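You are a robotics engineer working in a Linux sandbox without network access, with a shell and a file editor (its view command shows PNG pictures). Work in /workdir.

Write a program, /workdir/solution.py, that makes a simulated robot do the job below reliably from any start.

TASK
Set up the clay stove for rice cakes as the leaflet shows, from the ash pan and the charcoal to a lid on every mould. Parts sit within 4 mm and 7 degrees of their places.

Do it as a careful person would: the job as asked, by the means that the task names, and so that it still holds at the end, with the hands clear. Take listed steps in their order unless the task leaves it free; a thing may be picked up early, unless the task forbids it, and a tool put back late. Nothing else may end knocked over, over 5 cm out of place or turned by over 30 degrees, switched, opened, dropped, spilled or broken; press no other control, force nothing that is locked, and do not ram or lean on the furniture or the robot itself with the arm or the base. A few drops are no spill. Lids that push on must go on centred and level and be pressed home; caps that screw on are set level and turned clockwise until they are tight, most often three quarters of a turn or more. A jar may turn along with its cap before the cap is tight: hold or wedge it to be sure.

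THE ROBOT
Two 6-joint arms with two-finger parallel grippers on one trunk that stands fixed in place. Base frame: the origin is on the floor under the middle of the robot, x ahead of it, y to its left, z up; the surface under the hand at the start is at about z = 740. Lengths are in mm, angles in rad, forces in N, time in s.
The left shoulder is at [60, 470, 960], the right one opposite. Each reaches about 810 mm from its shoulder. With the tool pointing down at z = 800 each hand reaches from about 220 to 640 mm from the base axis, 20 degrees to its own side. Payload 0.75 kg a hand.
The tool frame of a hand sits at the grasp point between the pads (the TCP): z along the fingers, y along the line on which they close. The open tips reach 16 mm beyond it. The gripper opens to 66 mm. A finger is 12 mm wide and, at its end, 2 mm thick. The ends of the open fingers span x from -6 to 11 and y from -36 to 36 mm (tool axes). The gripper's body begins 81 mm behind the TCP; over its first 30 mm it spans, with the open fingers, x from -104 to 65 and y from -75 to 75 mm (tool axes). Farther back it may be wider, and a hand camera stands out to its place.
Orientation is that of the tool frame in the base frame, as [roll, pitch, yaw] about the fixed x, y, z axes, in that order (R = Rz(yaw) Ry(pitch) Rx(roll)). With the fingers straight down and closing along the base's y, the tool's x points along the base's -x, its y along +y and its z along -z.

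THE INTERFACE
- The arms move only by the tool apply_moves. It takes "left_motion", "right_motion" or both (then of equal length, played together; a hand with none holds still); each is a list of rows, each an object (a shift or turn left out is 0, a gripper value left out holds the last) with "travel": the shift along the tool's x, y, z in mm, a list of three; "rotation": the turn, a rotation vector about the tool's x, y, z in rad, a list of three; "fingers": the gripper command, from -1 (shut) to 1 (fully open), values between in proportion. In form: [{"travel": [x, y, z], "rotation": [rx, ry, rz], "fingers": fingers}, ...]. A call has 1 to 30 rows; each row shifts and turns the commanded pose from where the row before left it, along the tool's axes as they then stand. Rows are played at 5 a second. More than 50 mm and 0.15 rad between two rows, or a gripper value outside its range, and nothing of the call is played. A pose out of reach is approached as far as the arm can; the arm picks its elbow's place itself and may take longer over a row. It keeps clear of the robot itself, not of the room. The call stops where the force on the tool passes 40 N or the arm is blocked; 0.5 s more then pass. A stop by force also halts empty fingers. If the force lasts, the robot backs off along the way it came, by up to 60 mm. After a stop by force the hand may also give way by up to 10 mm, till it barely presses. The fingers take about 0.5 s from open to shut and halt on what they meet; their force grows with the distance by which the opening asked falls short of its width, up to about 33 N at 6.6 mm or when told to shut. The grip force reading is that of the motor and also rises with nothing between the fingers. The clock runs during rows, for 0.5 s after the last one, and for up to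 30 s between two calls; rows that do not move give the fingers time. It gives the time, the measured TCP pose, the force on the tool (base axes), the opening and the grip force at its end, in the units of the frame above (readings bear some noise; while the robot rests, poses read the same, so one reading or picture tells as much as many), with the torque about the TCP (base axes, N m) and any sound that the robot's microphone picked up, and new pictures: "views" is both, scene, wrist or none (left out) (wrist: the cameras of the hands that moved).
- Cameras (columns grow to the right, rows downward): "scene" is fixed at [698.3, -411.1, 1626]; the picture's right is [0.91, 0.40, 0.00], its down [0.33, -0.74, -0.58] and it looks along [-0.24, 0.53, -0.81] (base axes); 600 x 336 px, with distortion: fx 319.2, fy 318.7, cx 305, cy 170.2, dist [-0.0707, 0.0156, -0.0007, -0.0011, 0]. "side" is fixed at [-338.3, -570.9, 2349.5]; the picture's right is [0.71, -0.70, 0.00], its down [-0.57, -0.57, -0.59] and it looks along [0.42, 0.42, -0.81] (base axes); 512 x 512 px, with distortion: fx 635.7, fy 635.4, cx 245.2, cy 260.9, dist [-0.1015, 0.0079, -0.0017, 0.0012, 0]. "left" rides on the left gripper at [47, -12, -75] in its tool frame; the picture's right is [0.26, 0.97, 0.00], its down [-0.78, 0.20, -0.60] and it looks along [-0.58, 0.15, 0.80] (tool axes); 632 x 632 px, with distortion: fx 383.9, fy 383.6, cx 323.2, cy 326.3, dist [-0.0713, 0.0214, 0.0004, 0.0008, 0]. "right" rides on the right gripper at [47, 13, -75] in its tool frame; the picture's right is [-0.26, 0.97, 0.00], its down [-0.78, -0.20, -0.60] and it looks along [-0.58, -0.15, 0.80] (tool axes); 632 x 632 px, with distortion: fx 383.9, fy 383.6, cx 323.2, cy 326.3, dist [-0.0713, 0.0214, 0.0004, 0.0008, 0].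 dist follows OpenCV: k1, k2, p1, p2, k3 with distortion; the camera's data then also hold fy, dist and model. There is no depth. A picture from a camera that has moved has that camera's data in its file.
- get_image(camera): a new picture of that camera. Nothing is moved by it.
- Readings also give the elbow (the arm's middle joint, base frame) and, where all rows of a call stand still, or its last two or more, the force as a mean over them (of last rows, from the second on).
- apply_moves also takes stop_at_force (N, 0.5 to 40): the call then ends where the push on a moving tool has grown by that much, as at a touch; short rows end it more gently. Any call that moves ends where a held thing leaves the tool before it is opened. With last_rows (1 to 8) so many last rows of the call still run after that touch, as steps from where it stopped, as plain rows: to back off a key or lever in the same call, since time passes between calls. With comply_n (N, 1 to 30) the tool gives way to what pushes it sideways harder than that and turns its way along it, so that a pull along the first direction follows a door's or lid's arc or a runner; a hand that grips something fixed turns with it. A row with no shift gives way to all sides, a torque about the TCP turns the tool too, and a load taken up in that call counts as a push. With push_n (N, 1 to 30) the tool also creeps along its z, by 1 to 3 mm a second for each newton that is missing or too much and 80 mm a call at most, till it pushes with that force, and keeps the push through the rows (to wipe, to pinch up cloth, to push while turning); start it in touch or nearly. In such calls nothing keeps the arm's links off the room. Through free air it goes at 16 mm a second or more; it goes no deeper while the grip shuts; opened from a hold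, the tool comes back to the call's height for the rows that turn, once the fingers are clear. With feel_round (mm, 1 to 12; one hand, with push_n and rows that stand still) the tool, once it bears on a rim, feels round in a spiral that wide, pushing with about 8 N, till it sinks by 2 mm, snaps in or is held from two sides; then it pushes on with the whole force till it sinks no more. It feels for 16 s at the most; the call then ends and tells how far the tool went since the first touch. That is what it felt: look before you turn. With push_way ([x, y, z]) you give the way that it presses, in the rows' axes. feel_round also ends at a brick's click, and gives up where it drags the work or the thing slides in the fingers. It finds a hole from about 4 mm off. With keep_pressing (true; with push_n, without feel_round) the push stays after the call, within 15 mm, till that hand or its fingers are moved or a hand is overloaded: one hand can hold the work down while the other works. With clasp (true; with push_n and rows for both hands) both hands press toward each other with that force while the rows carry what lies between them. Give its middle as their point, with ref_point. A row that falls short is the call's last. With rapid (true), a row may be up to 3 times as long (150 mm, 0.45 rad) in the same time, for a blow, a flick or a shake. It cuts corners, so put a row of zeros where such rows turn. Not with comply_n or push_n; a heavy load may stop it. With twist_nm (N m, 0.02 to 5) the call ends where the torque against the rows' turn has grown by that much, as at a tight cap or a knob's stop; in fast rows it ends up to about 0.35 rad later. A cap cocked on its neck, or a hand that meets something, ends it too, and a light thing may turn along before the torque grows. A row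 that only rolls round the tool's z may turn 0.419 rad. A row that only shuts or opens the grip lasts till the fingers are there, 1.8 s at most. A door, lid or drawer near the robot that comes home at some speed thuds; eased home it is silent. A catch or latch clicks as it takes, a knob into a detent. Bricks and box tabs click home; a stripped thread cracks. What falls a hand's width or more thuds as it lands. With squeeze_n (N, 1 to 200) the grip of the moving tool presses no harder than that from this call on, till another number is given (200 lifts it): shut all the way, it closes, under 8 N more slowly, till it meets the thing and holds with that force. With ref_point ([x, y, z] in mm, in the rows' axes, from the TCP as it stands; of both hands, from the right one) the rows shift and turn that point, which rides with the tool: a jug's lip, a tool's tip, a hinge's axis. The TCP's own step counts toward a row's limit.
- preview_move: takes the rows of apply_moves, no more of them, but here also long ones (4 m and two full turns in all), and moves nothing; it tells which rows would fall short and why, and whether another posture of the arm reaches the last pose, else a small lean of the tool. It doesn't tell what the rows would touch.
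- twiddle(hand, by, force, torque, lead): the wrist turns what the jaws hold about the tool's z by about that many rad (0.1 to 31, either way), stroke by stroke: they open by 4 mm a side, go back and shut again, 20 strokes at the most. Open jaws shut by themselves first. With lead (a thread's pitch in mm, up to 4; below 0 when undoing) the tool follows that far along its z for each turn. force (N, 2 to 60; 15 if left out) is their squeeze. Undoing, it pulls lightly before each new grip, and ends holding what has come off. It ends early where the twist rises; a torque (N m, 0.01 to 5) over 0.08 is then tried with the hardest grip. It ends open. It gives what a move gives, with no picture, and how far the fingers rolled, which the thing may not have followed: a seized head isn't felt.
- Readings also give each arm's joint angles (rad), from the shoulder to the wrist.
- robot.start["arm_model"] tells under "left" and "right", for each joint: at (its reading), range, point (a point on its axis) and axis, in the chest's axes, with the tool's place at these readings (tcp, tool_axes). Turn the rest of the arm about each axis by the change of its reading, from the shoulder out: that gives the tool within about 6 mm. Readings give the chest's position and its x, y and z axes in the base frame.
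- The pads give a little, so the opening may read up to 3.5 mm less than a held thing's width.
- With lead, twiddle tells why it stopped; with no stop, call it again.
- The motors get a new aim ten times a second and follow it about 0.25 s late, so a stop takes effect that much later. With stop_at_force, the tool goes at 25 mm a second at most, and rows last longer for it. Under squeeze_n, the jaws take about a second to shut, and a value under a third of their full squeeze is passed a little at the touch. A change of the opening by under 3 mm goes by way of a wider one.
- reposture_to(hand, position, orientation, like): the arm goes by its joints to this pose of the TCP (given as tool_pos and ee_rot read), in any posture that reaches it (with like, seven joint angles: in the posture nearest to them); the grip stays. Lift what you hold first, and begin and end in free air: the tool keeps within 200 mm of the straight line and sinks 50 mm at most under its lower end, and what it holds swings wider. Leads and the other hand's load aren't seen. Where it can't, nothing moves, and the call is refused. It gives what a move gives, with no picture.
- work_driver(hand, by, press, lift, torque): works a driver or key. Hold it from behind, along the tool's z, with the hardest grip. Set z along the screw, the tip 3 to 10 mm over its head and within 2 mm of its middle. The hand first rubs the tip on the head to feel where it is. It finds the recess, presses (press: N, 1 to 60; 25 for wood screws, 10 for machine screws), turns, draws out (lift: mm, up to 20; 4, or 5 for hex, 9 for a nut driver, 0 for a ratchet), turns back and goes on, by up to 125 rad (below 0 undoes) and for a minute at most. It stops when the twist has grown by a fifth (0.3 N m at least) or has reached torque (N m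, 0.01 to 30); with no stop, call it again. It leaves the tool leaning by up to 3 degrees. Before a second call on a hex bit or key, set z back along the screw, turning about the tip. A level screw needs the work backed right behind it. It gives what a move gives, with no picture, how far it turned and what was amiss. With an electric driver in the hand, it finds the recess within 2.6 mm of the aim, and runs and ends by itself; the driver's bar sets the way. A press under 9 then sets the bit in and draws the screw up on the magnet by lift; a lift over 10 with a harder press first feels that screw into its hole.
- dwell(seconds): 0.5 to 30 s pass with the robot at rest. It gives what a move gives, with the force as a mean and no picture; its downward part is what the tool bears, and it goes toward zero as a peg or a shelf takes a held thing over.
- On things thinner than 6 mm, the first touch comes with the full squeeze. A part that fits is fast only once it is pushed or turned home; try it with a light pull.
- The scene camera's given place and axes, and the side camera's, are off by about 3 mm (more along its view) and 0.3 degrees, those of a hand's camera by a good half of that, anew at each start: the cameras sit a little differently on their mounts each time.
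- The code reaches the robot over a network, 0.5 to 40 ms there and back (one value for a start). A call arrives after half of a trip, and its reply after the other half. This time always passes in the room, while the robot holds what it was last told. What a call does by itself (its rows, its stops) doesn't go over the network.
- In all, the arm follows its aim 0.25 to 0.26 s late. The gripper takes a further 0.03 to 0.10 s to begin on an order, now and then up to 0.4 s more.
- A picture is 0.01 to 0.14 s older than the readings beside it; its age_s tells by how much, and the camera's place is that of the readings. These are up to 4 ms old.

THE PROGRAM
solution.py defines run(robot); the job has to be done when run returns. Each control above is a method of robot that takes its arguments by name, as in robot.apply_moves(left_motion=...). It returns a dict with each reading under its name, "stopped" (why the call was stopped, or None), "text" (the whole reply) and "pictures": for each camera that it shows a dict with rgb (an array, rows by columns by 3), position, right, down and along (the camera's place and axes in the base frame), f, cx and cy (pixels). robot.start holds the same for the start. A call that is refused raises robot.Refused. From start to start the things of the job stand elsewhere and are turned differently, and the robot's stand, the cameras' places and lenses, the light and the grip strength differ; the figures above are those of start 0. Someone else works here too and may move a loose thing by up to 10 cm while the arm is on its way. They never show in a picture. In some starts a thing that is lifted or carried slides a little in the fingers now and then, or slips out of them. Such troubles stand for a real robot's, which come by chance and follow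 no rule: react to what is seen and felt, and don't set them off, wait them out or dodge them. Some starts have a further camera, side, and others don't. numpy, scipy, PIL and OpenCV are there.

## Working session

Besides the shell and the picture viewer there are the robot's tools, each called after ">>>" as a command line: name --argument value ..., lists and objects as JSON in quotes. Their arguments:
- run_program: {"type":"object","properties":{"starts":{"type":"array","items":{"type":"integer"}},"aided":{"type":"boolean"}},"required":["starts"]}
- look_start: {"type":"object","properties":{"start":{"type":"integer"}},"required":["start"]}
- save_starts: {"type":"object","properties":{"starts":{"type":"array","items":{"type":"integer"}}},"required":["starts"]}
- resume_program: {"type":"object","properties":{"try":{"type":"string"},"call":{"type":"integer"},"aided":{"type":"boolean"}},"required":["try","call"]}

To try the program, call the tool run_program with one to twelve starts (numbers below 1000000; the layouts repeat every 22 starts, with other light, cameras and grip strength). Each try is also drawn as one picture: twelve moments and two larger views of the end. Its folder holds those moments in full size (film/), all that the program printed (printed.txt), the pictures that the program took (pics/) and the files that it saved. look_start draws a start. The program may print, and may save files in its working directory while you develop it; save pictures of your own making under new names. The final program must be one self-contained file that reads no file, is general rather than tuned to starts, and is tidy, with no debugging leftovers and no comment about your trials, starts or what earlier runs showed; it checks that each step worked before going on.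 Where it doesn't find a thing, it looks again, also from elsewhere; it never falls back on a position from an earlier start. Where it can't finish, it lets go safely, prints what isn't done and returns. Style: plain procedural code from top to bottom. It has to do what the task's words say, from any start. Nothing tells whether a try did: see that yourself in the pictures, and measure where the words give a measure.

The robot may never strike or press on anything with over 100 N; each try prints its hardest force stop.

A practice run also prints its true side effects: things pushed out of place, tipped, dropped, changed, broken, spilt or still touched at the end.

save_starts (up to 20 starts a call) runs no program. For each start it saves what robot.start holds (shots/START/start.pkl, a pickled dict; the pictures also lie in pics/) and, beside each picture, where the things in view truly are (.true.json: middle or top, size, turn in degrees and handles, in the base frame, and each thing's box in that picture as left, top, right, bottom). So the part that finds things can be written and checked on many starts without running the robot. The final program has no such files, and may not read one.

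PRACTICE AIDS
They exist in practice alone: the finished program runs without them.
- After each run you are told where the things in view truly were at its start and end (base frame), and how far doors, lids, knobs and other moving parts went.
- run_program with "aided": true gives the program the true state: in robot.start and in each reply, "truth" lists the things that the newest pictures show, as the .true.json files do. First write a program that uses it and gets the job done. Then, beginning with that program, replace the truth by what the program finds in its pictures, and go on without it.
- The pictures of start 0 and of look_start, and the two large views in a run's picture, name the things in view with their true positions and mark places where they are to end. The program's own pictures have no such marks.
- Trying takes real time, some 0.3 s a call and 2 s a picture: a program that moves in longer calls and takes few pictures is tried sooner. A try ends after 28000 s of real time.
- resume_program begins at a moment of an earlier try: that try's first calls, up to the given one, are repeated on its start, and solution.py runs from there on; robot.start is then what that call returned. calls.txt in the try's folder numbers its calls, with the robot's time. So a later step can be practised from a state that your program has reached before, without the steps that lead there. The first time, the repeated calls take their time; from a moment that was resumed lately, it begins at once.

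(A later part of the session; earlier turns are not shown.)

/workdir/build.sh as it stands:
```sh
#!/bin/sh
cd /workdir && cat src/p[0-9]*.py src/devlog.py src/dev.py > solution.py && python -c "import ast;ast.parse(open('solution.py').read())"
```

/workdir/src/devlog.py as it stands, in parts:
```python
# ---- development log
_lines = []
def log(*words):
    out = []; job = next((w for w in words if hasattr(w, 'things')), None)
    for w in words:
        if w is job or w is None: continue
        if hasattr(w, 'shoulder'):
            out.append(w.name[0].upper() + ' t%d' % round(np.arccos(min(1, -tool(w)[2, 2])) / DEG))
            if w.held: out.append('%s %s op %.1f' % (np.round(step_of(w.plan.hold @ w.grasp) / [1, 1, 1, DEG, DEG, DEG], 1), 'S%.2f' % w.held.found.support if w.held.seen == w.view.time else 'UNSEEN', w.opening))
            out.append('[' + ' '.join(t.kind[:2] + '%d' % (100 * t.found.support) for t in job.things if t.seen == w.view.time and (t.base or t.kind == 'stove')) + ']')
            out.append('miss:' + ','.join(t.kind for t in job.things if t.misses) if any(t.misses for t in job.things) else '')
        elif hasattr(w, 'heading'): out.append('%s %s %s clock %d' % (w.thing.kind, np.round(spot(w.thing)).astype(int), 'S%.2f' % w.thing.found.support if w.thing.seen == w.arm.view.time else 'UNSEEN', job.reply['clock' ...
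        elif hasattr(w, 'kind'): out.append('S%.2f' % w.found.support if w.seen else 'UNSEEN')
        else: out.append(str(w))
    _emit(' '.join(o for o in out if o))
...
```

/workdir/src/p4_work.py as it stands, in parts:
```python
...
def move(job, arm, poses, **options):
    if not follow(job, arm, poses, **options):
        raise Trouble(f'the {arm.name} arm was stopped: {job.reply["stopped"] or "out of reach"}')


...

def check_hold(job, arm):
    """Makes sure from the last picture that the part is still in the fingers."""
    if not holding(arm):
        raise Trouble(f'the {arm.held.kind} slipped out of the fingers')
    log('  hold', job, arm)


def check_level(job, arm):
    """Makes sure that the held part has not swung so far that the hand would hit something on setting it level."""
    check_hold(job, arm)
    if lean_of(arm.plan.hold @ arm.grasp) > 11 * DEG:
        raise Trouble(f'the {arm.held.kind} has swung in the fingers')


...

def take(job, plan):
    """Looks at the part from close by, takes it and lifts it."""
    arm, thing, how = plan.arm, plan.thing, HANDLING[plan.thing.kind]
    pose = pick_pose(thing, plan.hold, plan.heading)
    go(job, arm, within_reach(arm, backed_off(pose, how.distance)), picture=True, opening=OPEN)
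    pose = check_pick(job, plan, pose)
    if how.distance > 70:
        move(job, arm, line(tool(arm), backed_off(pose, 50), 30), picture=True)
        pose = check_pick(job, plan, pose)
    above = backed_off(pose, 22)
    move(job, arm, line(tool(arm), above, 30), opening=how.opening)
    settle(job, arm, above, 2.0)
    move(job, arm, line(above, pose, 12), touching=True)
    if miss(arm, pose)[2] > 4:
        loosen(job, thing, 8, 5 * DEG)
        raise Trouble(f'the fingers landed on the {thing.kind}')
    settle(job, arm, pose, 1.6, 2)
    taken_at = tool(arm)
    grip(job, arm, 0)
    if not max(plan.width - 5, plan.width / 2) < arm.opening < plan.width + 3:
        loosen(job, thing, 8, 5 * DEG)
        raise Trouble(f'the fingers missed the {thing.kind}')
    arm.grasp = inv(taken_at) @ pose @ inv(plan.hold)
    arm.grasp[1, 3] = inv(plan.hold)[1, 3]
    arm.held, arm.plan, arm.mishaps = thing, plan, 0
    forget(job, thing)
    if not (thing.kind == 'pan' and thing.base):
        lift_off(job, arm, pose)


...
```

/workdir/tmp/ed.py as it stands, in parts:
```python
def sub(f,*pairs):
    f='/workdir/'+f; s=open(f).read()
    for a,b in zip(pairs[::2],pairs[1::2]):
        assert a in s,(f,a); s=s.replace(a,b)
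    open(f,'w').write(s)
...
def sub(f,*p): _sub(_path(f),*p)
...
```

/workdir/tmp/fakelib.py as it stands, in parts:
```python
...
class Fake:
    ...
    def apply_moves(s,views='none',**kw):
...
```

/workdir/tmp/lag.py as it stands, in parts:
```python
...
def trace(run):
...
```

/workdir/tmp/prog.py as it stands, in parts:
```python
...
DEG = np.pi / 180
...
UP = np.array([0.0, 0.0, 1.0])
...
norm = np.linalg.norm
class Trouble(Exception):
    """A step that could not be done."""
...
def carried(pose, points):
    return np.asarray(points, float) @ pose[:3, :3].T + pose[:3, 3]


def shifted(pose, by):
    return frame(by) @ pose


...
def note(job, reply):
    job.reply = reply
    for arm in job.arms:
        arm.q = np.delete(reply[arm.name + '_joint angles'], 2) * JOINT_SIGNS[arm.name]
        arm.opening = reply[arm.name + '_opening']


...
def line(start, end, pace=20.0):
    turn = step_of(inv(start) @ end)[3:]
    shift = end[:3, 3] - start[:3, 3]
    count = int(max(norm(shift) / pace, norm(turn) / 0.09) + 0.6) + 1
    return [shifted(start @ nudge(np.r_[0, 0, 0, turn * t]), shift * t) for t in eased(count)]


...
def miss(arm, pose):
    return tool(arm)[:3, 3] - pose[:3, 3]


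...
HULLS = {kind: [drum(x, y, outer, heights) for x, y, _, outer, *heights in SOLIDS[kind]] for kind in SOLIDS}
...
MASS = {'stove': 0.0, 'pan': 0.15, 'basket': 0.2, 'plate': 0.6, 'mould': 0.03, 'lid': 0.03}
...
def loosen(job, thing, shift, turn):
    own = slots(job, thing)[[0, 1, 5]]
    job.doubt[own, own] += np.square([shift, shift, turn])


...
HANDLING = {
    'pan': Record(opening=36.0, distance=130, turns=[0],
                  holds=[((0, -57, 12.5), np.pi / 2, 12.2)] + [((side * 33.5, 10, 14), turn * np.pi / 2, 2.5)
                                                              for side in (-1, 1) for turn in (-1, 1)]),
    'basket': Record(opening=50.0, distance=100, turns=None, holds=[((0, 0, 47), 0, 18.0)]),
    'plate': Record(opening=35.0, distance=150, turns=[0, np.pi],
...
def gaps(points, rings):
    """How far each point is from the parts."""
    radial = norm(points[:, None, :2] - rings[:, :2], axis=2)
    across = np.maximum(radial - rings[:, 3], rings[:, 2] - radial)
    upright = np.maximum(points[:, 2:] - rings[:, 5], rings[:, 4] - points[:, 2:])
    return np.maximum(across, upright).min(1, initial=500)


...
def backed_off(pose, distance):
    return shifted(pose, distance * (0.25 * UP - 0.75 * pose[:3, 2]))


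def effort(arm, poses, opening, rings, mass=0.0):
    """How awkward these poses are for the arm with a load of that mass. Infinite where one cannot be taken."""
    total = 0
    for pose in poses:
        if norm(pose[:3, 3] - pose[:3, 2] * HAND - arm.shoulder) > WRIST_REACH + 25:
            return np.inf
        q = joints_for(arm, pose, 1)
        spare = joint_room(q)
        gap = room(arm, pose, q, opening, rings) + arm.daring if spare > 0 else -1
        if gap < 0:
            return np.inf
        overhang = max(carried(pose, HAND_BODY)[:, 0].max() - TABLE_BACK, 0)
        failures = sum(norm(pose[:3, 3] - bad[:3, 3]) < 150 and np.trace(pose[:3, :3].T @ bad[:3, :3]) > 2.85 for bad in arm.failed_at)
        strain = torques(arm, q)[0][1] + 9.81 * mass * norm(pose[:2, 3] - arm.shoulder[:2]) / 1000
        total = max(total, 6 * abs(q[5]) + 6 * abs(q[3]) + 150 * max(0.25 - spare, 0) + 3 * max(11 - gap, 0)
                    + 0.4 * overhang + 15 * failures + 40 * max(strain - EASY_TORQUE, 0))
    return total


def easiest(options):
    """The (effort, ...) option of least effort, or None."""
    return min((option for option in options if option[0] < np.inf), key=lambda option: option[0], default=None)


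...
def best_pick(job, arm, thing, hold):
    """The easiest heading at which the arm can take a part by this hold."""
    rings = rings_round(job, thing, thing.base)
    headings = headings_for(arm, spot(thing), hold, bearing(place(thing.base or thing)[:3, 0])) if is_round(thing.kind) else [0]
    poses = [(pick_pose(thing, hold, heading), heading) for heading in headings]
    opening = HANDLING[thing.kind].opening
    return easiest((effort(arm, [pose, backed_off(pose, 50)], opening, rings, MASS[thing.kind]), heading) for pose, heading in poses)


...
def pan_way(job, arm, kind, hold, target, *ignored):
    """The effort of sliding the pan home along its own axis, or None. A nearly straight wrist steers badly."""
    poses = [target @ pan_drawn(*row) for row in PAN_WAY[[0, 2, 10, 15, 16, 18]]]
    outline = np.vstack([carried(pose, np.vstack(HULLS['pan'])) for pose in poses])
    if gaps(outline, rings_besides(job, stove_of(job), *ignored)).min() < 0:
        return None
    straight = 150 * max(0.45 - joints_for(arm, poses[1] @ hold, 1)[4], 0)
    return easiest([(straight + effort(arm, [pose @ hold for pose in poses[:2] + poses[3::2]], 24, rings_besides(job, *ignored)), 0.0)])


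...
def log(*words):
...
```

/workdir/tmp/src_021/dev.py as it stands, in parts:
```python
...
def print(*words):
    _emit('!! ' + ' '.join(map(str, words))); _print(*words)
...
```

View /workdir/tmp/m.png

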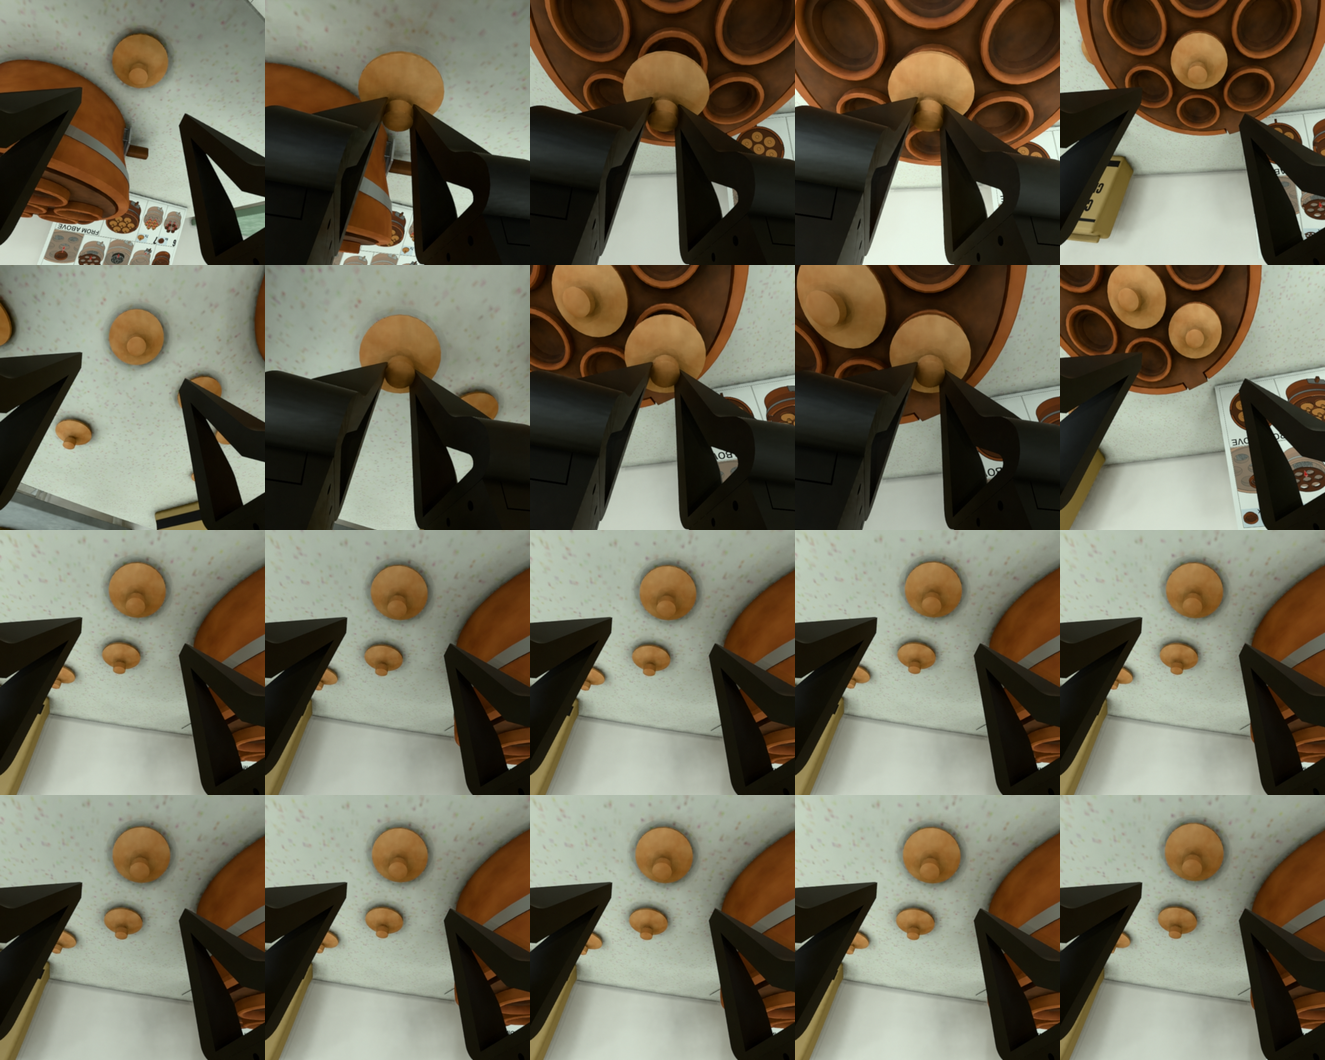

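```bash
cd /workdir; cat > solution.py <<'EOF'
import numpy as np
def show(r):
    print(r['left_tool_pos'], r['left_ee_rot'], 'F', r['left_force'], 'T', r['left_wrist_torque'], 'q', r['left_joint angles'], r['left_opening'], r['stopped'])
def run(robot):
    from scipy.spatial.transform import Rotation
    show(robot.start)
    r = robot.dwell(seconds=1); show(r)
    for c in ('scene', 'side', 'left'):
        try: robot.get_image(camera=c)
        except Exception as e: print(e)
    R = Rotation.from_euler('xyz', r['left_ee_rot']).as_matrix()
    for i in range(4):
        r = robot.apply_moves(left_motion=[{'travel': (R.T @ [0, 0, -3]).tolist()}, {}, {}]); show(r)
    robot.get_image(camera='left')
EOF
```

```text
(no output)
```

>>> resume_program --try "025_start114" --call 350 --aided true

```text
start 114: the program ran to its end; ended at 653 s after 9 calls; force stops 1, the hardest at 40 N; side effects: cs lid1 is still touched; picture: runs/027_start114/film.png
truly, at the start (base frame, mm): clay stove middle [473.0, 170.0, 800.0], turned -87.0 degrees; ash pan middle [292.0, 444.0, 756.0], turned -1.0 degrees; charcoal basket middle [327.0, 664.0, 768.0], turned -171.0 degrees; mould plate middle [496.0, 447.0, 745.0], turned -90.0 degrees; clay mould middle [254.0, 129.0, 751.0], turned 96.0 degrees; mould lid middle [202.0, -126.0, 757.0], turned -155.0 degrees; clay mould middle [342.0, -112.0, 751.0], turned -6.0 degrees; mould lid middle [443.0, -20.0, 757.0], turned -100.0 degrees; clay mould middle [592.0, -313.0, 751.0], turned -12.0 degrees; mould lid middle [331.0, -29.0, 757.0], turned 12.0 degrees; clay mould middle [480.0, -98.0, 751.0], turned 0.0 degrees; mould lid middle [365.0, -203.0, 757.0], turned 164.0 degrees; clay mould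 middle [468.0, -200.0, 751.0], turned -161.0 degrees; mould lid middle [546.0, -17.0, 757.0], turned -78.0 degrees; clay mould middle [585.0, -201.0, 751.0], turned -91.0 degrees; mould lid middle [632.0, -119.0, 757.0], turned 115.0 degrees
truly, at the end (base frame, mm): clay stove middle [448.0, 177.0, 800.0], turned -163.0 degrees; ash pan middle [427.0, 249.0, 764.0], turned -163.0 degrees; mould plate middle [448.0, 177.0, 857.0], turned -163.0 degrees; clay mould middle [449.0, 177.0, 861.0], turned -157.0 degrees; mould lid middle [202.0, -126.0, 757.0], turned -155.0 degrees; clay mould middle [494.0, 227.0, 861.0], turned 57.0 degrees; mould lid middle [443.0, -20.0, 757.0], turned -100.0 degrees; clay mould middle [516.0, 162.0, 861.0], turned -55.0 degrees; mould lid middle [495.0, 227.0, 884.0], turned 46.0 degrees; clay mould middle [428.0, 242.0, 861.0], turned -97.0 degrees; mould lid middle [365.0, -203.0, 757.0], turned 164.0 degrees; clay mould middle [402.0, 127.0, 861.0], turned 170.0 degrees; mould lid middle [546.0, -17.0, 757.0], turned -78.0 degrees; clay mould middle [469.0, 111.0, 861.0], turned -179.0 degrees; mould lid middle [632.0, -119.0, 757.0], turned 115.0 degrees; clay mould middle [382.0, 191.0, 861.0], turned -164.0 degrees
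[446.0, -20.3, 784.5] [-3.138, 0.269, 3.138] F [1.1, -3.7, 3.7] T [0.28, 0.06, 0.09] q [0.974, 1.134, 0.0, 0.623, -0.232, 1.236, 1.028] 43.9 None
[445.1, -20.0, 781.3] [-3.142, 0.265, 3.131] F [-3.4, 1.5, 3.7] T [0.49, 0.05, 0.04] q [0.974, 1.14, 0.0, 0.623, -0.23, 1.234, 1.025] 43.9 None
[445.7, -20.1, 778.2] [-3.14, 0.267, 3.131] F [1.0, -2.0, 3.1] T [0.31, 0.1, 0.05] q [0.974, 1.145, 0.0, 0.623, -0.23, 1.227, 1.023] 43.9 None
[445.2, -20.0, 775.3] [3.141, 0.265, 3.129] F [-2.0, -0.6, 4.7] T [0.42, 0.1, 0.02] q [0.974, 1.148, 0.0, 0.623, -0.23, 1.223, 1.023] 43.9 None
[445.6, -20.2, 773.3] [-3.14, 0.265, 3.131] F [0.4, -1.4, 3.6] T [0.47, 0.09, 0.04] q [0.974, 1.152, 0.0, 0.625, -0.23, 1.218, 1.025] 43.9 None
[445.6, -20.4, 771.4] [-3.14, 0.267, 3.131] F [-2.4, 0.6, 7.3] T [0.33, 0.16, 0.03] q [0.974, 1.155, 0.0, 0.625, -0.23, 1.213, 1.028] 43.9 None
```

```bash
cd /workdir; cat > solution.py <<'EOF'
import numpy as np
def show(r):
    print(r['clock'], r['left_tool_pos'], r['left_ee_rot'], 'F', r['left_force'], 'T', r['left_wrist_torque'], 'q', r['left_joint angles'], r['left_opening'], r['stopped'])
def run(robot):
    show(robot.start); print(robot.start['text'][:900])
    for c in ('scene', 'left'):
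        robot.get_image(camera=c)
EOF
```

```text
(no output)
```

>>> resume_program --try "025_start114" --call 396

```text
start 114: the program ran to its end; ended at 716 s after 2 calls; force stops 1, the hardest at 40 N; side effects: none; picture: runs/028_start114/film.png
truly, at the start (base frame, mm): clay stove middle [473.0, 170.0, 800.0], turned -87.0 degrees; ash pan middle [292.0, 444.0, 756.0], turned -1.0 degrees; charcoal basket middle [327.0, 664.0, 768.0], turned -171.0 degrees; mould plate middle [496.0, 447.0, 745.0], turned -90.0 degrees; clay mould middle [254.0, 129.0, 751.0], turned 96.0 degrees; mould lid middle [202.0, -126.0, 757.0], turned -155.0 degrees; clay mould middle [342.0, -112.0, 751.0], turned -6.0 degrees; mould lid middle [443.0, -20.0, 757.0], turned -100.0 degrees; clay mould middle [592.0, -313.0, 751.0], turned -12.0 degrees; mould lid middle [331.0, -29.0, 757.0], turned 12.0 degrees; clay mould middle [480.0, -98.0, 751.0], turned 0.0 degrees; mould lid middle [365.0, -203.0, 757.0], turned 164.0 degrees; clay mould middle [468.0, -200.0, 751.0], turned -161.0 degrees; mould lid middle [546.0, -17.0, 757.0], turned -78.0 degrees; clay mould middle [585.0, -201.0, 751.0], turned -91.0 degrees; mould lid middle [632.0, -119.0, 757.0], turned 115.0 degrees
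truly, at the end (base frame, mm): clay stove middle [448.0, 177.0, 800.0], turned -163.0 degrees; ash pan middle [427.0, 250.0, 764.0], turned -163.0 degrees; mould plate middle [448.0, 178.0, 857.0], turned -163.0 degrees; clay mould middle [448.0, 178.0, 861.0], turned -158.0 degrees; mould lid middle [202.0, -126.0, 757.0], turned -155.0 degrees; clay mould middle [494.0, 228.0, 861.0], turned 56.0 degrees; mould lid middle [443.0, -20.0, 757.0], turned -100.0 degrees; clay mould middle [515.0, 162.0, 861.0], turned -56.0 degrees; mould lid middle [495.0, 227.0, 884.0], turned 45.0 degrees; clay mould middle [428.0, 242.0, 861.0], turned -98.0 degrees; mould lid middle [365.0, -203.0, 757.0], turned 164.0 degrees; clay mould middle [401.0, 128.0, 861.0], turned 170.0 degrees; mould lid middle [546.0, -17.0, 757.0], turned -78.0 degrees; clay mould middle [468.0, 111.0, 861.0], turned -180.0 degrees; mould lid middle [632.0, -119.0, 757.0], turned 115.0 degrees; clay mould middle [381.0, 192.0, 861.0], turned -164.0 degrees
715.4 [440.9, -18.8, 778.9] [3.129, 0.257, 3.094] F [-11.5, 17.2, 0.9] T [-0.2, -0.04, -0.01] q [0.977, 1.129, 0.0, 0.651, -0.225, 1.225, 0.993] 43.9 stopped in row 1 (left hand): the force on the tool passed its limit at 40 N (the readings are from after the stop); the commanded pose is now the measured one
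clock: 715.4
left_tool_pos: [440.9, -18.8, 778.9]
left_ee_rot: [3.129, 0.257, 3.094]
left_force: [-11.5, 17.2, 0.9]
left_wrist_torque: [-0.2, -0.04, -0.01]
left_opening: 43.9
left_grip_force: 0.1
left_joint angles: [0.977, 1.129, 0.0, 0.651, -0.225, 1.225, 0.993]
left_elbow: [226.2, 221.8, 1039.0]
right_tool_pos: [315.8, -494.3, 1038.4]
right_ee_rot: [-3.084, 0.038, 3.133]
right_force: [0.3, 1.1, 0.5]
right_wrist_torque: [0.01, 0.04, -0.01]
right_opening: 65.8
right_grip_force: 0.2
right_joint angles: [-0.052, -0.361, 0.0, 2.012, -0.056, 1.45, -0.037]
right_elbow: [12.7, -469.2, 1260.6]
left joints allow a turn about the tool's z of: [4.014, -1.92]
chest position: [0.1, 0.1, 960.2]
chest axes: [[1.0, 0.0001, 0.0], [-0.0001, 1.0, 0.0], [0.0, 0.0, 1.0]]
stops so far: 2, the hardest at 40 N
stopped in row 1 (left hand): the force on the tool passed its limit at 40 N (the readings are from a
```

```bash
cd /workdir/tmp; cp -r ../src src_025; cat ed.py; cat > e100.py <<'EOF'
from ed import *
sub('p3', '''def effort(arm, poses,''', '''def failures(arm, pose, within):
    """How often the arm has had trouble near this pose."""
    return sum(norm(pose[:3, 3] - bad[:3, 3]) < within and np.trace(pose[:3, :3].T @ bad[:3, :3]) > 2.85 for bad in arm.failed_at)


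def effort(arm, poses,''',
'''        failures = sum(norm(pose[:3, 3] - bad[:3, 3]) < 150 and np.trace(pose[:3, :3].T @ bad[:3, :3]) > 2.85 for bad in arm.failed_at)
''', '',
'15 * failures +', '15 * failures(arm, pose, 150) +',
'''    """The easiest heading at which the arm can take a part by this hold."""''',
'''    """The easiest heading at which the arm can take a part by this hold, but for those that have failed twice."""''',
'''    opening = HANDLING[thing.kind].opening
    return easiest((effort(arm, [pose, backed_off(pose, 50)], opening, rings, MASS[thing.kind]), heading) for pose, heading in poses)''',
'''    return easiest((effort(arm, [pose, backed_off(pose, 50)], HANDLING[thing.kind].opening, rings, MASS[thing.kind]), heading)
                   for pose, heading in poses if failures(arm, pose, 30) < 2 + arm.daring / 4)''')
sub('p4', '''    move(job, arm, line(above, pose, 12), touching=True)
    if miss(arm, pose)[2] > 4:
        loosen(job, thing, 8, 5 * DEG)
        raise Trouble(f'the fingers landed on the {thing.kind}')
''', '''    if not sink(job, arm, line(above, pose, 12)):
        loosen(job, thing, 8, 5 * DEG)
        raise Trouble(f'the fingers landed on the {thing.kind}')
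''',
'''def take(job, plan):''', '''def sink(job, arm, poses):
    """Lowers the fingers round a part and tells whether they got down. Friction yields to one more push, a part does not."""
    move(job, arm, poses, touching=True)
    short = miss(arm, poses[-1])[2]
    log('  sink %.1f' % short)
    if short > 4:
        move(job, arm, [shifted(poses[-1], -min(short, 7) * UP)], touching=True)
        log('  sink again %.1f' % miss(arm, poses[-1])[2])
    return miss(arm, poses[-1])[2] < 4


def take(job, plan):''',
'''    log('  hold', job, arm)
''', '''    log('  hold', arm)
''',
'def check_hold(job, arm):', 'def check_hold(arm):',
'def check_level(job, arm):', 'def check_level(arm):',
'''    """Makes sure from the last picture that the part is still in the fingers."""''', '''    """Makes sure from the opening that the part is still in the fingers."""''')
EOF
python e100.py; cd ..; sed -i 's/check_hold(job, arm)/check_hold(arm)/; s/check_level(job, arm)/check_level(arm)/' src/p4_work.py; grep -n "check_hold\|check_level" src/*.py
```

```text
def sub(f,*pairs):
    f='/workdir/'+f; s=open(f).read()
    for a,b in zip(pairs[::2],pairs[1::2]):
        assert a in s,(f,a); s=s.replace(a,b)
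    open(f,'w').write(s)
def between(f,a,b,new):
    f='/workdir/'+f; s=open(f).read(); i=s.index(a); j=s.index(b,i+1) if b else len(s); open(f,'w').write(s[:i]+new+s[j:])
import glob as _g
_sub,_between=sub,between
def _path(f): return f if '/' in f else 'src/'+_g.glob(f'/workdir/src/{f}_*.py')[0].split('/')[-1]
def sub(f,*p): _sub(_path(f),*p)
def between(f,*p): _between(_path(f),*p)
src/p4_work.py:93:def check_hold(arm):
src/p4_work.py:100:def check_level(arm):
src/p4_work.py:102:    check_hold(arm)
src/p4_work.py:119:    check_hold(arm)
src/p4_work.py:222:        check_hold(arm)
src/p4_work.py:243:    check_level(arm)
src/p4_work.py:568:        check_level(arm)
```

```bash
cd /workdir/tmp; cat > e101.py <<'EOF'
from ed import *
sub('src/devlog.py', "job = next((w for w in words if hasattr(w, 'things')), None)", "job = _job[0]",
    "_lines = []\n", "_job = [None]\n_note = note\ndef note(job, reply):\n    _job[0] = job; _note(job, reply)\n")
sub('p4', "outline = np.vstack([carried(pose, np.vstack(HULLS['pan'])) for pose in poses])\n    if gaps(outline,", "swept = np.vstack([carried(pose, np.vstack(HULLS[kind])) for pose in poses])\n    if gaps(swept,")
EOF
python e101.py; cd ..; ./build.sh; cat tmp/fakeall.sh; (cd tmp; timeout 500 sh fakeall.sh 4 2>&1 | tail -5)
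```

```text
#!/bin/sh
cd /workdir; python -c "import sys; sys.path.insert(0,'tmp'); import off"; echo ${@:-$(seq 0 21)} | OMP_NUM_THREADS=1 xargs -P 2 -n 1 python tmp/fake.py 2>&1 | stdbuf -oL cut -c1-250
4 t 741 cpu 31 moved [-10.  13.] door 97 in 17 drags -28 -22 -35 0 | L0 L0 L22 L22 L0 L0 L0 L0 L0 L22 R8 L0 R8 L0 R8 L0 R8 L0 R8 L0 L0 L32 L32 R22 L0 R22 L0 R0 L0 R32  
```

>>> run_program --starts '[120,121,122,123,124,125,126,127,128,129]' --aided true

```text
start 120: the program ran to its end; ended at 515 s after 407 calls; force stops 0; side effects: none; picture: runs/029_start120/film.png
truly, at the start (base frame, mm): clay stove middle [492.0, 319.0, 800.0], turned -91.0 degrees; ash pan middle [277.0, 556.0, 756.0], turned -25.0 degrees; charcoal basket middle [289.0, 733.0, 768.0], turned -88.0 degrees; mould plate middle [489.0, 611.0, 745.0], turned -91.0 degrees; clay mould middle [266.0, 103.0, 751.0], turned -14.0 degrees; mould lid middle [256.0, -26.0, 757.0], turned -45.0 degrees; clay mould middle [555.0, -135.0, 751.0], turned 89.0 degrees; mould lid middle [477.0, 81.0, 757.0], turned 55.0 degrees; clay mould middle [358.0, 97.0, 751.0], turned 122.0 degrees; mould lid middle [291.0, -167.0, 757.0], turned 12.0 degrees; clay mould middle [301.0, 252.0, 751.0], turned 75.0 degrees; mould lid middle [368.0, -26.0, 757.0], turned -12.0 degrees; clay mould middle [709.0, 188.0, 751.0], turned -15.0 degrees; mould lid middle [501.0, -42.0, 757.0], turned -83.0 degrees; clay mould middle [598.0, 29.0, 751.0], turned -91.0 degrees; mould lid middle [389.0, -204.0, 757.0], turned 90.0 degrees
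truly, at the end (base frame, mm): clay stove middle [518.0, 334.0, 800.0], turned -151.0 degrees; ash pan middle [481.0, 400.0, 764.0], turned -150.0 degrees; charcoal basket middle [520.0, 334.0, 812.0], turned -145.0 degrees; mould plate middle [527.0, 316.0, 866.0], turned 29.0 degrees; clay mould middle [266.0, 103.0, 751.0], turned -14.0 degrees; mould lid middle [256.0, -26.0, 757.0], turned -45.0 degrees; clay mould middle [555.0, -135.0, 751.0], turned 89.0 degrees; mould lid middle [477.0, 81.0, 757.0], turned 55.0 degrees; clay mould middle [358.0, 97.0, 751.0], turned 122.0 degrees; mould lid middle [291.0, -167.0, 757.0], turned 12.0 degrees; clay mould middle [301.0, 252.0, 751.0], turned 75.0 degrees; mould lid middle [368.0, -26.0, 757.0], turned -12.0 degrees; clay mould middle [709.0, 188.0, 751.0], turned -15.0 degrees; mould lid middle [501.0, -42.0, 757.0], turned -83.0 degrees; clay mould middle [598.0, 29.0, 751.0], turned -91.0 degrees; mould lid middle [389.0, -204.0, 757.0], turned 90.0 degrees
the left arm was stopped: stopped in row 5 (left hand): the held thing left the tool; the commanded pose is now the measured one
Not done: 1 plate, 7 mould, 7 lid
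clock 515.2 calls 408

start 121: the program ran to its end; ended at 799 s after 439 calls; force stops 1, the hardest at 40 N; side effects: none; picture: runs/029_start121/film.png
truly, at the start (base frame, mm): clay stove middle [465.0, 167.0, 800.0], turned -86.0 degrees; ash pan middle [270.0, 444.0, 756.0], turned 11.0 degrees; charcoal basket middle [281.0, 624.0, 768.0], turned -132.0 degrees; mould plate middle [497.0, 471.0, 745.0], turned -86.0 degrees; clay mould middle [278.0, 66.0, 751.0], turned -105.0 degrees; mould lid middle [304.0, -124.0, 757.0], turned 94.0 degrees; clay mould middle [561.0, -315.0, 751.0], turned -175.0 degrees; mould lid middle [271.0, 253.0, 757.0], turned -150.0 degrees; clay mould middle [276.0, -348.0, 751.0], turned 154.0 degrees; mould lid middle [271.0, -213.0, 757.0], turned 50.0 degrees; clay mould middle [386.0, -45.0, 751.0], turned -105.0 degrees; mould lid middle [401.0, -134.0, 757.0], turned 18.0 degrees; clay mould middle [494.0, -204.0, 751.0], turned 98.0 degrees; mould lid middle [654.0, -58.0, 757.0], turned -118.0 degrees; clay mould middle [511.0, -30.0, 751.0], turned -125.0 degrees; mould lid middle [637.0, -188.0, 757.0], turned 64.0 degrees
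truly, at the end (base frame, mm): clay stove middle [454.0, 163.0, 800.0], turned -162.0 degrees; ash pan middle [431.0, 234.0, 764.0], turned -161.0 degrees; charcoal basket middle [454.0, 162.0, 812.0], turned 143.0 degrees; mould plate middle [453.0, 163.0, 857.0], turned -161.0 degrees; clay mould middle [454.0, 162.0, 861.0], turned -12.0 degrees; mould lid middle [433.0, 228.0, 884.0], turned 128.0 degrees; clay mould middle [521.0, 149.0, 861.0], turned 159.0 degrees; mould lid middle [454.0, 163.0, 884.0], turned -26.0 degrees; clay mould middle [409.0, 113.0, 861.0], turned 127.0 degrees; mould lid middle [410.0, 112.0, 884.0], turned 8.0 degrees; clay mould middle [499.0, 214.0, 861.0], turned -26.0 degrees; mould lid middle [388.0, 177.0, 884.0], turned 30.0 degrees; clay mould middle [386.0, 177.0, 861.0], turned -74.0 degrees; mould lid middle [476.0, 99.0, 884.0], turned -14.0 degrees; clay mould middle [432.0, 228.0, 861.0], turned -16.0 degrees; mould lid middle [520.0, 149.0, 884.0], turned 143.0 degrees
the right arm was stopped: stopped in row 26 (right hand): the held thing left the tool; the commanded pose is now the measured one
the lid slipped out of the fingers
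The stove is set up.
clock 798.9 calls 440

start 122: the program ran to its end; ended at 732 s after 458 calls; force stops 0; side effects: none; picture: runs/029_start122/film.png
truly, at the start (base frame, mm): clay stove middle [476.0, 306.0, 800.0], turned -88.0 degrees; ash pan middle [281.0, 325.0, 756.0], turned 176.0 degrees; charcoal basket middle [337.0, 806.0, 768.0], turned 6.0 degrees; mould plate middle [430.0, 594.0, 745.0], turned -180.0 degrees; clay mould middle [257.0, 173.0, 751.0], turned 173.0 degrees; mould lid middle [262.0, 31.0, 757.0], turned -92.0 degrees; clay mould middle [602.0, -84.0, 751.0], turned -17.0 degrees; mould lid middle [357.0, 120.0, 757.0], turned -90.0 degrees; clay mould middle [256.0, -211.0, 751.0], turned 79.0 degrees; mould lid middle [395.0, -245.0, 757.0], turned -20.0 degrees; clay mould middle [433.0, 124.0, 751.0], turned -89.0 degrees; mould lid middle [349.0, 22.0, 757.0], turned -56.0 degrees; clay mould middle [445.0, -4.0, 751.0], turned 115.0 degrees; mould lid middle [533.0, 116.0, 757.0], turned -87.0 degrees; clay mould middle [702.0, 239.0, 751.0], turned -27.0 degrees; mould lid middle [575.0, 35.0, 757.0], turned -16.0 degrees
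truly, at the end (base frame, mm): clay stove middle [479.0, 347.0, 800.0], turned -145.0 degrees; ash pan middle [436.0, 408.0, 764.0], turned -144.0 degrees; charcoal basket middle [479.0, 347.0, 812.0], turned -62.0 degrees; mould plate middle [479.0, 347.0, 857.0], turned -145.0 degrees; clay mould middle [478.0, 347.0, 861.0], turned -165.0 degrees; mould lid middle [507.0, 408.0, 884.0], turned -41.0 degrees; clay mould middle [547.0, 353.0, 861.0], turned 178.0 degrees; mould lid middle [479.0, 347.0, 884.0], turned -68.0 degrees; clay mould middle [450.0, 285.0, 861.0], turned 101.0 degrees; mould lid middle [547.0, 352.0, 884.0], turned 61.0 degrees; clay mould middle [507.0, 409.0, 861.0], turned -23.0 degrees; mould lid middle [438.0, 403.0, 884.0], turned -4.0 degrees; clay mould middle [439.0, 402.0, 861.0], turned 151.0 degrees; mould lid middle [413.0, 339.0, 884.0], turned -72.0 degrees; clay mould middle [411.0, 340.0, 861.0], turned -27.0 degrees; mould lid middle [518.0, 291.0, 884.0], turned 1.0 degrees
The stove is set up.
clock 731.8 calls 459

start 123: the program ran to its end; ended at 675 s after 425 calls; force stops 0; side effects: none; picture: runs/029_start123/film.png
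truly, at the start (base frame, mm): clay stove middle [468.0, 268.0, 800.0], turned -88.0 degrees; ash pan middle [289.0, 505.0, 756.0], turned 0.0 degrees; charcoal basket middle [268.0, 712.0, 768.0], turned 165.0 degrees; mould plate middle [482.0, 597.0, 745.0], turned -86.0 degrees; clay mould middle [291.0, 202.0, 751.0], turned 95.0 degrees; mould lid middle [257.0, 13.0, 757.0], turned 80.0 degrees; clay mould middle [252.0, -85.0, 751.0], turned -87.0 degrees; mould lid middle [391.0, 80.0, 757.0], turned -91.0 degrees; clay mould middle [345.0, -10.0, 751.0], turned -94.0 degrees; mould lid middle [364.0, -191.0, 757.0], turned 180.0 degrees; clay mould middle [486.0, 83.0, 751.0], turned 2.0 degrees; mould lid middle [640.0, 32.0, 757.0], turned -171.0 degrees; clay mould middle [347.0, -102.0, 751.0], turned 77.0 degrees; mould lid middle [446.0, -80.0, 757.0], turned -28.0 degrees; clay mould middle [539.0, -17.0, 751.0], turned -112.0 degrees; mould lid middle [554.0, -179.0, 757.0], turned 89.0 degrees
truly, at the end (base frame, mm): clay stove middle [470.0, 306.0, 800.0], turned -145.0 degrees; ash pan middle [427.0, 367.0, 764.0], turned -144.0 degrees; charcoal basket middle [468.0, 305.0, 812.0], turned 98.0 degrees; mould plate middle [470.0, 305.0, 857.0], turned -144.0 degrees; clay mould middle [470.0, 306.0, 861.0], turned 179.0 degrees; mould lid middle [498.0, 368.0, 884.0], turned 92.0 degrees; clay mould middle [403.0, 299.0, 861.0], turned 13.0 degrees; mould lid middle [429.0, 360.0, 884.0], turned -68.0 degrees; clay mould middle [499.0, 367.0, 861.0], turned -10.0 degrees; mould lid middle [509.0, 250.0, 884.0], turned -158.0 degrees; clay mould middle [430.0, 360.0, 861.0], turned 26.0 degrees; mould lid middle [441.0, 243.0, 884.0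], turned 126.0 degrees; clay mould middle [441.0, 244.0, 861.0], turned 71.0 degrees; mould lid middle [404.0, 299.0, 884.0], turned -4.0 degrees; clay mould middle [510.0, 250.0, 861.0], turned -88.0 degrees; mould lid middle [537.0, 312.0, 884.0], turned 112.0 degrees
the fingers missed the lid
the lid is not where it was seen
The stove is set up.
clock 674.8 calls 426

start 124: the program ran to its end; ended at 629 s after 376 calls; force stops 0; side effects: none; picture: runs/029_start124/film.png
truly, at the start (base frame, mm): clay stove middle [455.0, 295.0, 800.0], turned -90.0 degrees; ash pan middle [289.0, 570.0, 756.0], turned -16.0 degrees; charcoal basket middle [281.0, 783.0, 768.0], turned -95.0 degrees; mould plate middle [506.0, 622.0, 745.0], turned -93.0 degrees; clay mould middle [253.0, 353.0, 751.0], turned 167.0 degrees; mould lid middle [310.0, -122.0, 757.0], turned -2.0 degrees; clay mould middle [267.0, 211.0, 751.0], turned -114.0 degrees; mould lid middle [355.0, 97.0, 757.0], turned -34.0 degrees; clay mould middle [266.0, -24.0, 751.0], turned -92.0 degrees; mould lid middle [368.0, -18.0, 757.0], turned 79.0 degrees; clay mould middle [462.0, 107.0, 751.0], turned -94.0 degrees; mould lid middle [467.0, -1.0, 757.0], turned -120.0 degrees; clay mould middle [663.0, 126.0, 751.0], turned -25.0 degrees; mould lid middle [558.0, -177.0, 757.0], turned -73.0 degrees; clay mould middle [676.0, 238.0, 751.0], turned 22.0 degrees; mould lid middle [576.0, -78.0, 757.0], turned 76.0 degrees
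truly, at the end (base frame, mm): clay stove middle [454.0, 334.0, 800.0], turned -143.0 degrees; ash pan middle [410.0, 394.0, 764.0], turned -142.0 degrees; charcoal basket middle [455.0, 335.0, 812.0], turned -176.0 degrees; mould plate middle [454.0, 334.0, 857.0], turned -143.0 degrees; clay mould middle [454.0, 335.0, 861.0], turned -63.0 degrees; mould lid middle [428.0, 270.0, 884.0], turned 24.0 degrees; clay mould middle [480.0, 396.0, 861.0], turned -45.0 degrees; mould lid middle [480.0, 396.0, 884.0], turned 19.0 degrees; clay mould middle [412.0, 388.0, 861.0], turned -38.0 degrees; mould lid middle [413.0, 389.0, 884.0], turned 117.0 degrees; clay mould middle [387.0, 324.0, 861.0], turned -24.0 degrees; mould lid middle [387.0, 325.0, 884.0], turned -96.0 degrees; clay mould middle [496.0, 279.0, 861.0], turned -19.0 degrees; mould lid middle [521.0, 342.0, 884.0], turned -5.0 degrees; clay mould middle [428.0, 271.0, 861.0], turned -43.0 degrees; mould lid middle [496.0, 278.0, 884.0], turned 128.0 degrees
The stove is set up.
clock 629.2 calls 377

start 125: the program ran to its end; ended at 702 s after 420 calls; force stops 0; side effects: none; picture: runs/029_start125/film.png
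truly, at the start (base frame, mm): clay stove middle [487.0, 246.0, 800.0], turned -91.0 degrees; ash pan middle [286.0, 441.0, 756.0], turned -167.0 degrees; charcoal basket middle [288.0, 706.0, 768.0], turned -103.0 degrees; mould plate middle [502.0, 583.0, 745.0], turned -97.0 degrees; clay mould middle [244.0, 300.0, 751.0], turned 171.0 degrees; mould lid middle [370.0, -59.0, 757.0], turned -163.0 degrees; clay mould middle [235.0, -91.0, 751.0], turned 14.0 degrees; mould lid middle [358.0, 43.0, 757.0], turned -104.0 degrees; clay mould middle [633.0, -175.0, 751.0], turned 121.0 degrees; mould lid middle [545.0, -297.0, 757.0], turned 146.0 degrees; clay mould middle [455.0, 64.0, 751.0], turned -86.0 degrees; mould lid middle [257.0, 77.0, 757.0], turned 15.0 degrees; clay mould middle [516.0, -15.0, 751.0], turned 12.0 degrees; mould lid middle [537.0, 70.0, 757.0], turned -90.0 degrees; clay mould middle [667.0, 79.0, 751.0], turned 103.0 degrees; mould lid middle [527.0, -113.0, 757.0], turned -119.0 degrees
truly, at the end (base frame, mm): clay stove middle [448.0, 280.0, 800.0], turned -149.0 degrees; ash pan middle [411.0, 345.0, 764.0], turned -149.0 degrees; charcoal basket middle [447.0, 280.0, 812.0], turned -177.0 degrees; mould plate middle [448.0, 279.0, 857.0], turned -149.0 degrees; clay mould middle [449.0, 279.0, 861.0], turned -52.0 degrees; mould lid middle [414.0, 339.0, 884.0], turned -116.0 degrees; clay mould middle [413.0, 339.0, 861.0], turned 165.0 degrees; mould lid middle [483.0, 340.0, 884.0], turned -59.0 degrees; clay mould middle [516.0, 281.0, 861.0], turned 32.0 degrees; mould lid middle [515.0, 281.0, 884.0], turned -137.0 degrees; clay mould middle [481.0, 339.0, 861.0], turned -21.0 degrees; mould lid middle [449.0,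 280.0, 884.0], turned 47.0 degrees; clay mould middle [381.0, 279.0, 861.0], turned 69.0 degrees; mould lid middle [381.0, 279.0, 884.0], turned -79.0 degrees; clay mould middle [483.0, 220.0, 861.0], turned 47.0 degrees; mould lid middle [414.0, 222.0, 884.0], turned -72.0 degrees
The stove is set up.
clock 702.4 calls 421

start 126: the program ran to its end; ended at 807 s after 471 calls; force stops 0; side effects: none; picture: runs/029_start126/film.png
truly, at the start (base frame, mm): clay stove middle [441.0, 281.0, 800.0], turned -86.0 degrees; ash pan middle [243.0, 478.0, 756.0], turned 1.0 degrees; charcoal basket middle [284.0, 706.0, 768.0], turned 83.0 degrees; mould plate middle [487.0, 577.0, 745.0], turned -93.0 degrees; clay mould middle [248.0, 224.0, 751.0], turned 11.0 degrees; mould lid middle [270.0, 93.0, 757.0], turned -168.0 degrees; clay mould middle [343.0, -134.0, 751.0], turned -143.0 degrees; mould lid middle [523.0, -163.0, 757.0], turned -93.0 degrees; clay mould middle [325.0, -8.0, 751.0], turned -111.0 degrees; mould lid middle [393.0, -233.0, 757.0], turned -102.0 degrees; clay mould middle [645.0, 150.0, 751.0], turned -17.0 degrees; mould lid middle [417.0, 64.0, 757.0], turned -153.0 degrees; clay mould middle [446.0, -139.0, 751.0], turned -83.0 degrees; mould lid middle [626.0, -118.0, 757.0], turned 18.0 degrees; clay mould middle [541.0, 14.0, 751.0], turned -80.0 degrees; mould lid middle [442.0, -27.0, 757.0], turned 105.0 degrees
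truly, at the end (base frame, mm): clay stove middle [441.0, 278.0, 800.0], turned -162.0 degrees; ash pan middle [419.0, 350.0, 764.0], turned -161.0 degrees; charcoal basket middle [440.0, 278.0, 812.0], turned 11.0 degrees; mould plate middle [441.0, 278.0, 857.0], turned -162.0 degrees; clay mould middle [441.0, 277.0, 861.0], turned 120.0 degrees; mould lid middle [487.0, 329.0, 884.0], turned -121.0 degrees; clay mould middle [374.0, 293.0, 861.0], turned -87.0 degrees; mould lid middle [462.0, 213.0, 884.0], turned -31.0 degrees; clay mould middle [488.0, 328.0, 861.0], turned -48.0 degrees; mould lid middle [396.0, 227.0, 884.0], turned -40.0 degrees; clay mould middle [397.0, 227.0, 861.0], turned -90.0 degrees; mould lid middle [420.0, 344.0, 884.0], turned -120.0 degrees; clay mould middle [463.0, 214.0, 861.0], turned -36.0 degrees; mould lid middle [508.0, 263.0, 884.0], turned 65.0 degrees; clay mould middle [421.0, 344.0, 861.0], turned -62.0 degrees; mould lid middle [375.0, 293.0, 884.0], turned 126.0 degrees
The stove is set up.
clock 806.5 calls 472

start 127: the program ran to its end; ended at 639 s after 359 calls; force stops 0; side effects: none; picture: runs/029_start127/film.png
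truly, at the start (base frame, mm): clay stove middle [481.0, 348.0, 800.0], turned -88.0 degrees; ash pan middle [272.0, 505.0, 756.0], turned -12.0 degrees; charcoal basket middle [298.0, 726.0, 768.0], turned -6.0 degrees; mould plate middle [496.0, 688.0, 745.0], turned 89.0 degrees; clay mould middle [284.0, 253.0, 751.0], turned 119.0 degrees; mould lid middle [264.0, -22.0, 757.0], turned -76.0 degrees; clay mould middle [580.0, 110.0, 751.0], turned 91.0 degrees; mould lid middle [268.0, -134.0, 757.0], turned 179.0 degrees; clay mould middle [357.0, 32.0, 751.0], turned -90.0 degrees; mould lid middle [249.0, 138.0, 757.0], turned -24.0 degrees; clay mould middle [498.0, 126.0, 751.0], turned -100.0 degrees; mould lid middle [381.0, -159.0, 757.0], turned -5.0 degrees; clay mould middle [612.0, -116.0, 751.0], turned 83.0 degrees; mould lid middle [345.0, 142.0, 757.0], turned 132.0 degrees; clay mould middle [514.0, -12.0, 751.0], turned -127.0 degrees; mould lid middle [729.0, 241.0, 757.0], turned 35.0 degrees
truly, at the end (base frame, mm): clay stove middle [484.0, 358.0, 800.0], turned -146.0 degrees; ash pan middle [443.0, 420.0, 764.0], turned -145.0 degrees; charcoal basket middle [484.0, 358.0, 812.0], turned -32.0 degrees; mould plate middle [485.0, 358.0, 857.0], turned 35.0 degrees; clay mould middle [485.0, 358.0, 861.0], turned 154.0 degrees; mould lid middle [416.0, 353.0, 884.0], turned -26.0 degrees; clay mould middle [416.0, 352.0, 861.0], turned 141.0 degrees; mould lid middle [455.0, 295.0, 884.0], turned -116.0 degrees; clay mould middle [514.0, 419.0, 861.0], turned -10.0 degrees; mould lid middle [513.0, 419.0, 884.0], turned 10.0 degrees; clay mould middle [446.0, 413.0, 861.0], turned -80.0 degrees; mould lid middle [524.0, 301.0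, 884.0], turned 38.0 degrees; clay mould middle [552.0, 364.0, 861.0], turned 178.0 degrees; mould lid middle [445.0, 414.0, 884.0], turned 166.0 degrees; clay mould middle [456.0, 296.0, 861.0], turned -167.0 degrees; mould lid middle [554.0, 365.0, 884.0], turned 103.0 degrees
the basket is not where it was seen
the basket is not where it was seen
The stove is set up.
clock 638.6 calls 360

start 128: the program ran to its end; ended at 827 s after 503 calls; force stops 0; side effects: none; picture: runs/029_start128/film.png
truly, at the start (base frame, mm): clay stove middle [554.0, 141.0, 800.0], turned -90.0 degrees; ash pan middle [315.0, 418.0, 756.0], turned -4.0 degrees; charcoal basket middle [383.0, 660.0, 768.0], turned -154.0 degrees; mould plate middle [532.0, 449.0, 745.0], turned 176.0 degrees; clay mould middle [306.0, 145.0, 751.0], turned 28.0 degrees; mould lid middle [301.0, -47.0, 757.0], turned -27.0 degrees; clay mould middle [305.0, -351.0, 751.0], turned 18.0 degrees; mould lid middle [435.0, -55.0, 757.0], turned -25.0 degrees; clay mould middle [391.0, -204.0, 751.0], turned 96.0 degrees; mould lid middle [302.0, -180.0, 757.0], turned -116.0 degrees; clay mould middle [570.0, -119.0, 751.0], turned 158.0 degrees; mould lid middle [677.0, -138.0, 757.0], turned -141.0 degrees; clay mould middle [484.0, -178.0, 751.0], turned -104.0 degrees; mould lid middle [578.0, -33.0, 757.0], turned -85.0 degrees; clay mould middle [612.0, -288.0, 751.0], turned 10.0 degrees; mould lid middle [587.0, -206.0, 757.0], turned -90.0 degrees
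truly, at the end (base frame, mm): clay stove middle [554.0, 141.0, 800.0], turned -90.0 degrees; ash pan middle [479.0, 140.0, 764.0], turned -90.0 degrees; charcoal basket middle [555.0, 141.0, 812.0], turned 146.0 degrees; mould plate middle [554.0, 141.0, 857.0], turned 90.0 degrees; clay mould middle [555.0, 141.0, 861.0], turned -15.0 degrees; mould lid middle [589.0, 81.0, 884.0], turned 17.0 degrees; clay mould middle [520.0, 200.0, 861.0], turned 108.0 degrees; mould lid middle [621.0, 138.0, 884.0], turned -10.0 degrees; clay mould middle [589.0, 81.0, 861.0], turned 173.0 degrees; mould lid middle [590.0, 200.0, 884.0], turned -73.0 degrees; clay mould middle [589.0, 199.0, 861.0], turned -172.0 degrees; mould lid middle [519.0, 82.0, 884.0], turned -34.0 degrees; clay mould middle [622.0, 140.0, 861.0], turned -28.0 degrees; mould lid middle [521.0, 201.0, 884.0], turned -6.0 degrees; clay mould middle [519.0, 82.0, 861.0], turned 40.0 degrees; mould lid middle [486.0, 141.0, 884.0], turned -45.0 degrees
the fingers missed the mould
the mould is not where it was seen
The stove is set up.
clock 826.6 calls 504

start 129: the program ran to its end; ended at 757 s after 461 calls; force stops 0; side effects: none; picture: runs/029_start129/film.png
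truly, at the start (base frame, mm): clay stove middle [495.0, 219.0, 800.0], turned -94.0 degrees; ash pan middle [317.0, 455.0, 756.0], turned 9.0 degrees; charcoal basket middle [288.0, 648.0, 768.0], turned 119.0 degrees; mould plate middle [504.0, 542.0, 745.0], turned -91.0 degrees; clay mould middle [295.0, 199.0, 751.0], turned -32.0 degrees; mould lid middle [450.0, -161.0, 757.0], turned -78.0 degrees; clay mould middle [298.0, -267.0, 751.0], turned -4.0 degrees; mould lid middle [370.0, 32.0, 757.0], turned -91.0 degrees; clay mould middle [373.0, -49.0, 751.0], turned -94.0 degrees; mould lid middle [348.0, -169.0, 757.0], turned -80.0 degrees; clay mould middle [279.0, 84.0, 751.0], turned 115.0 degrees; mould lid middle [457.0, 5.0, 757.0], turned -103.0 degrees; clay mould middle [260.0, -139.0, 751.0], turned -30.0 degrees; mould lid middle [561.0, 24.0, 757.0], turned -60.0 degrees; clay mould middle [602.0, -94.0, 751.0], turned 163.0 degrees; mould lid middle [616.0, -290.0, 757.0], turned 164.0 degrees
truly, at the end (base frame, mm): clay stove middle [516.0, 258.0, 800.0], turned -154.0 degrees; ash pan middle [484.0, 325.0, 764.0], turned -154.0 degrees; charcoal basket middle [516.0, 257.0, 812.0], turned 41.0 degrees; mould plate middle [518.0, 258.0, 857.0], turned -154.0 degrees; clay mould middle [517.0, 257.0, 861.0], turned -11.0 degrees; mould lid middle [547.0, 196.0, 884.0], turned -22.0 degrees; clay mould middle [479.0, 202.0, 861.0], turned -51.0 degrees; mould lid middle [516.0, 256.0, 884.0], turned -49.0 degrees; clay mould middle [487.0, 319.0, 861.0], turned -49.0 degrees; mould lid middle [478.0, 201.0, 884.0], turned -61.0 degrees; clay mould middle [556.0, 314.0, 861.0], turned -170.0 degrees; mould lid middle [488.0, 319.0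, 884.0], turned -76.0 degrees; clay mould middle [449.0, 263.0, 861.0], turned 77.0 degrees; mould lid middle [448.0, 263.0, 884.0], turned -37.0 degrees; clay mould middle [547.0, 197.0, 861.0], turned -120.0 degrees; mould lid middle [586.0, 253.0, 884.0], turned 10.0 degrees
the mould has moved
the mould has moved
the left arm was stopped: stopped in row 2 (left hand): the held thing left the tool; the commanded pose is now the measured one
The stove is set up.
clock 757.4 calls 462
```

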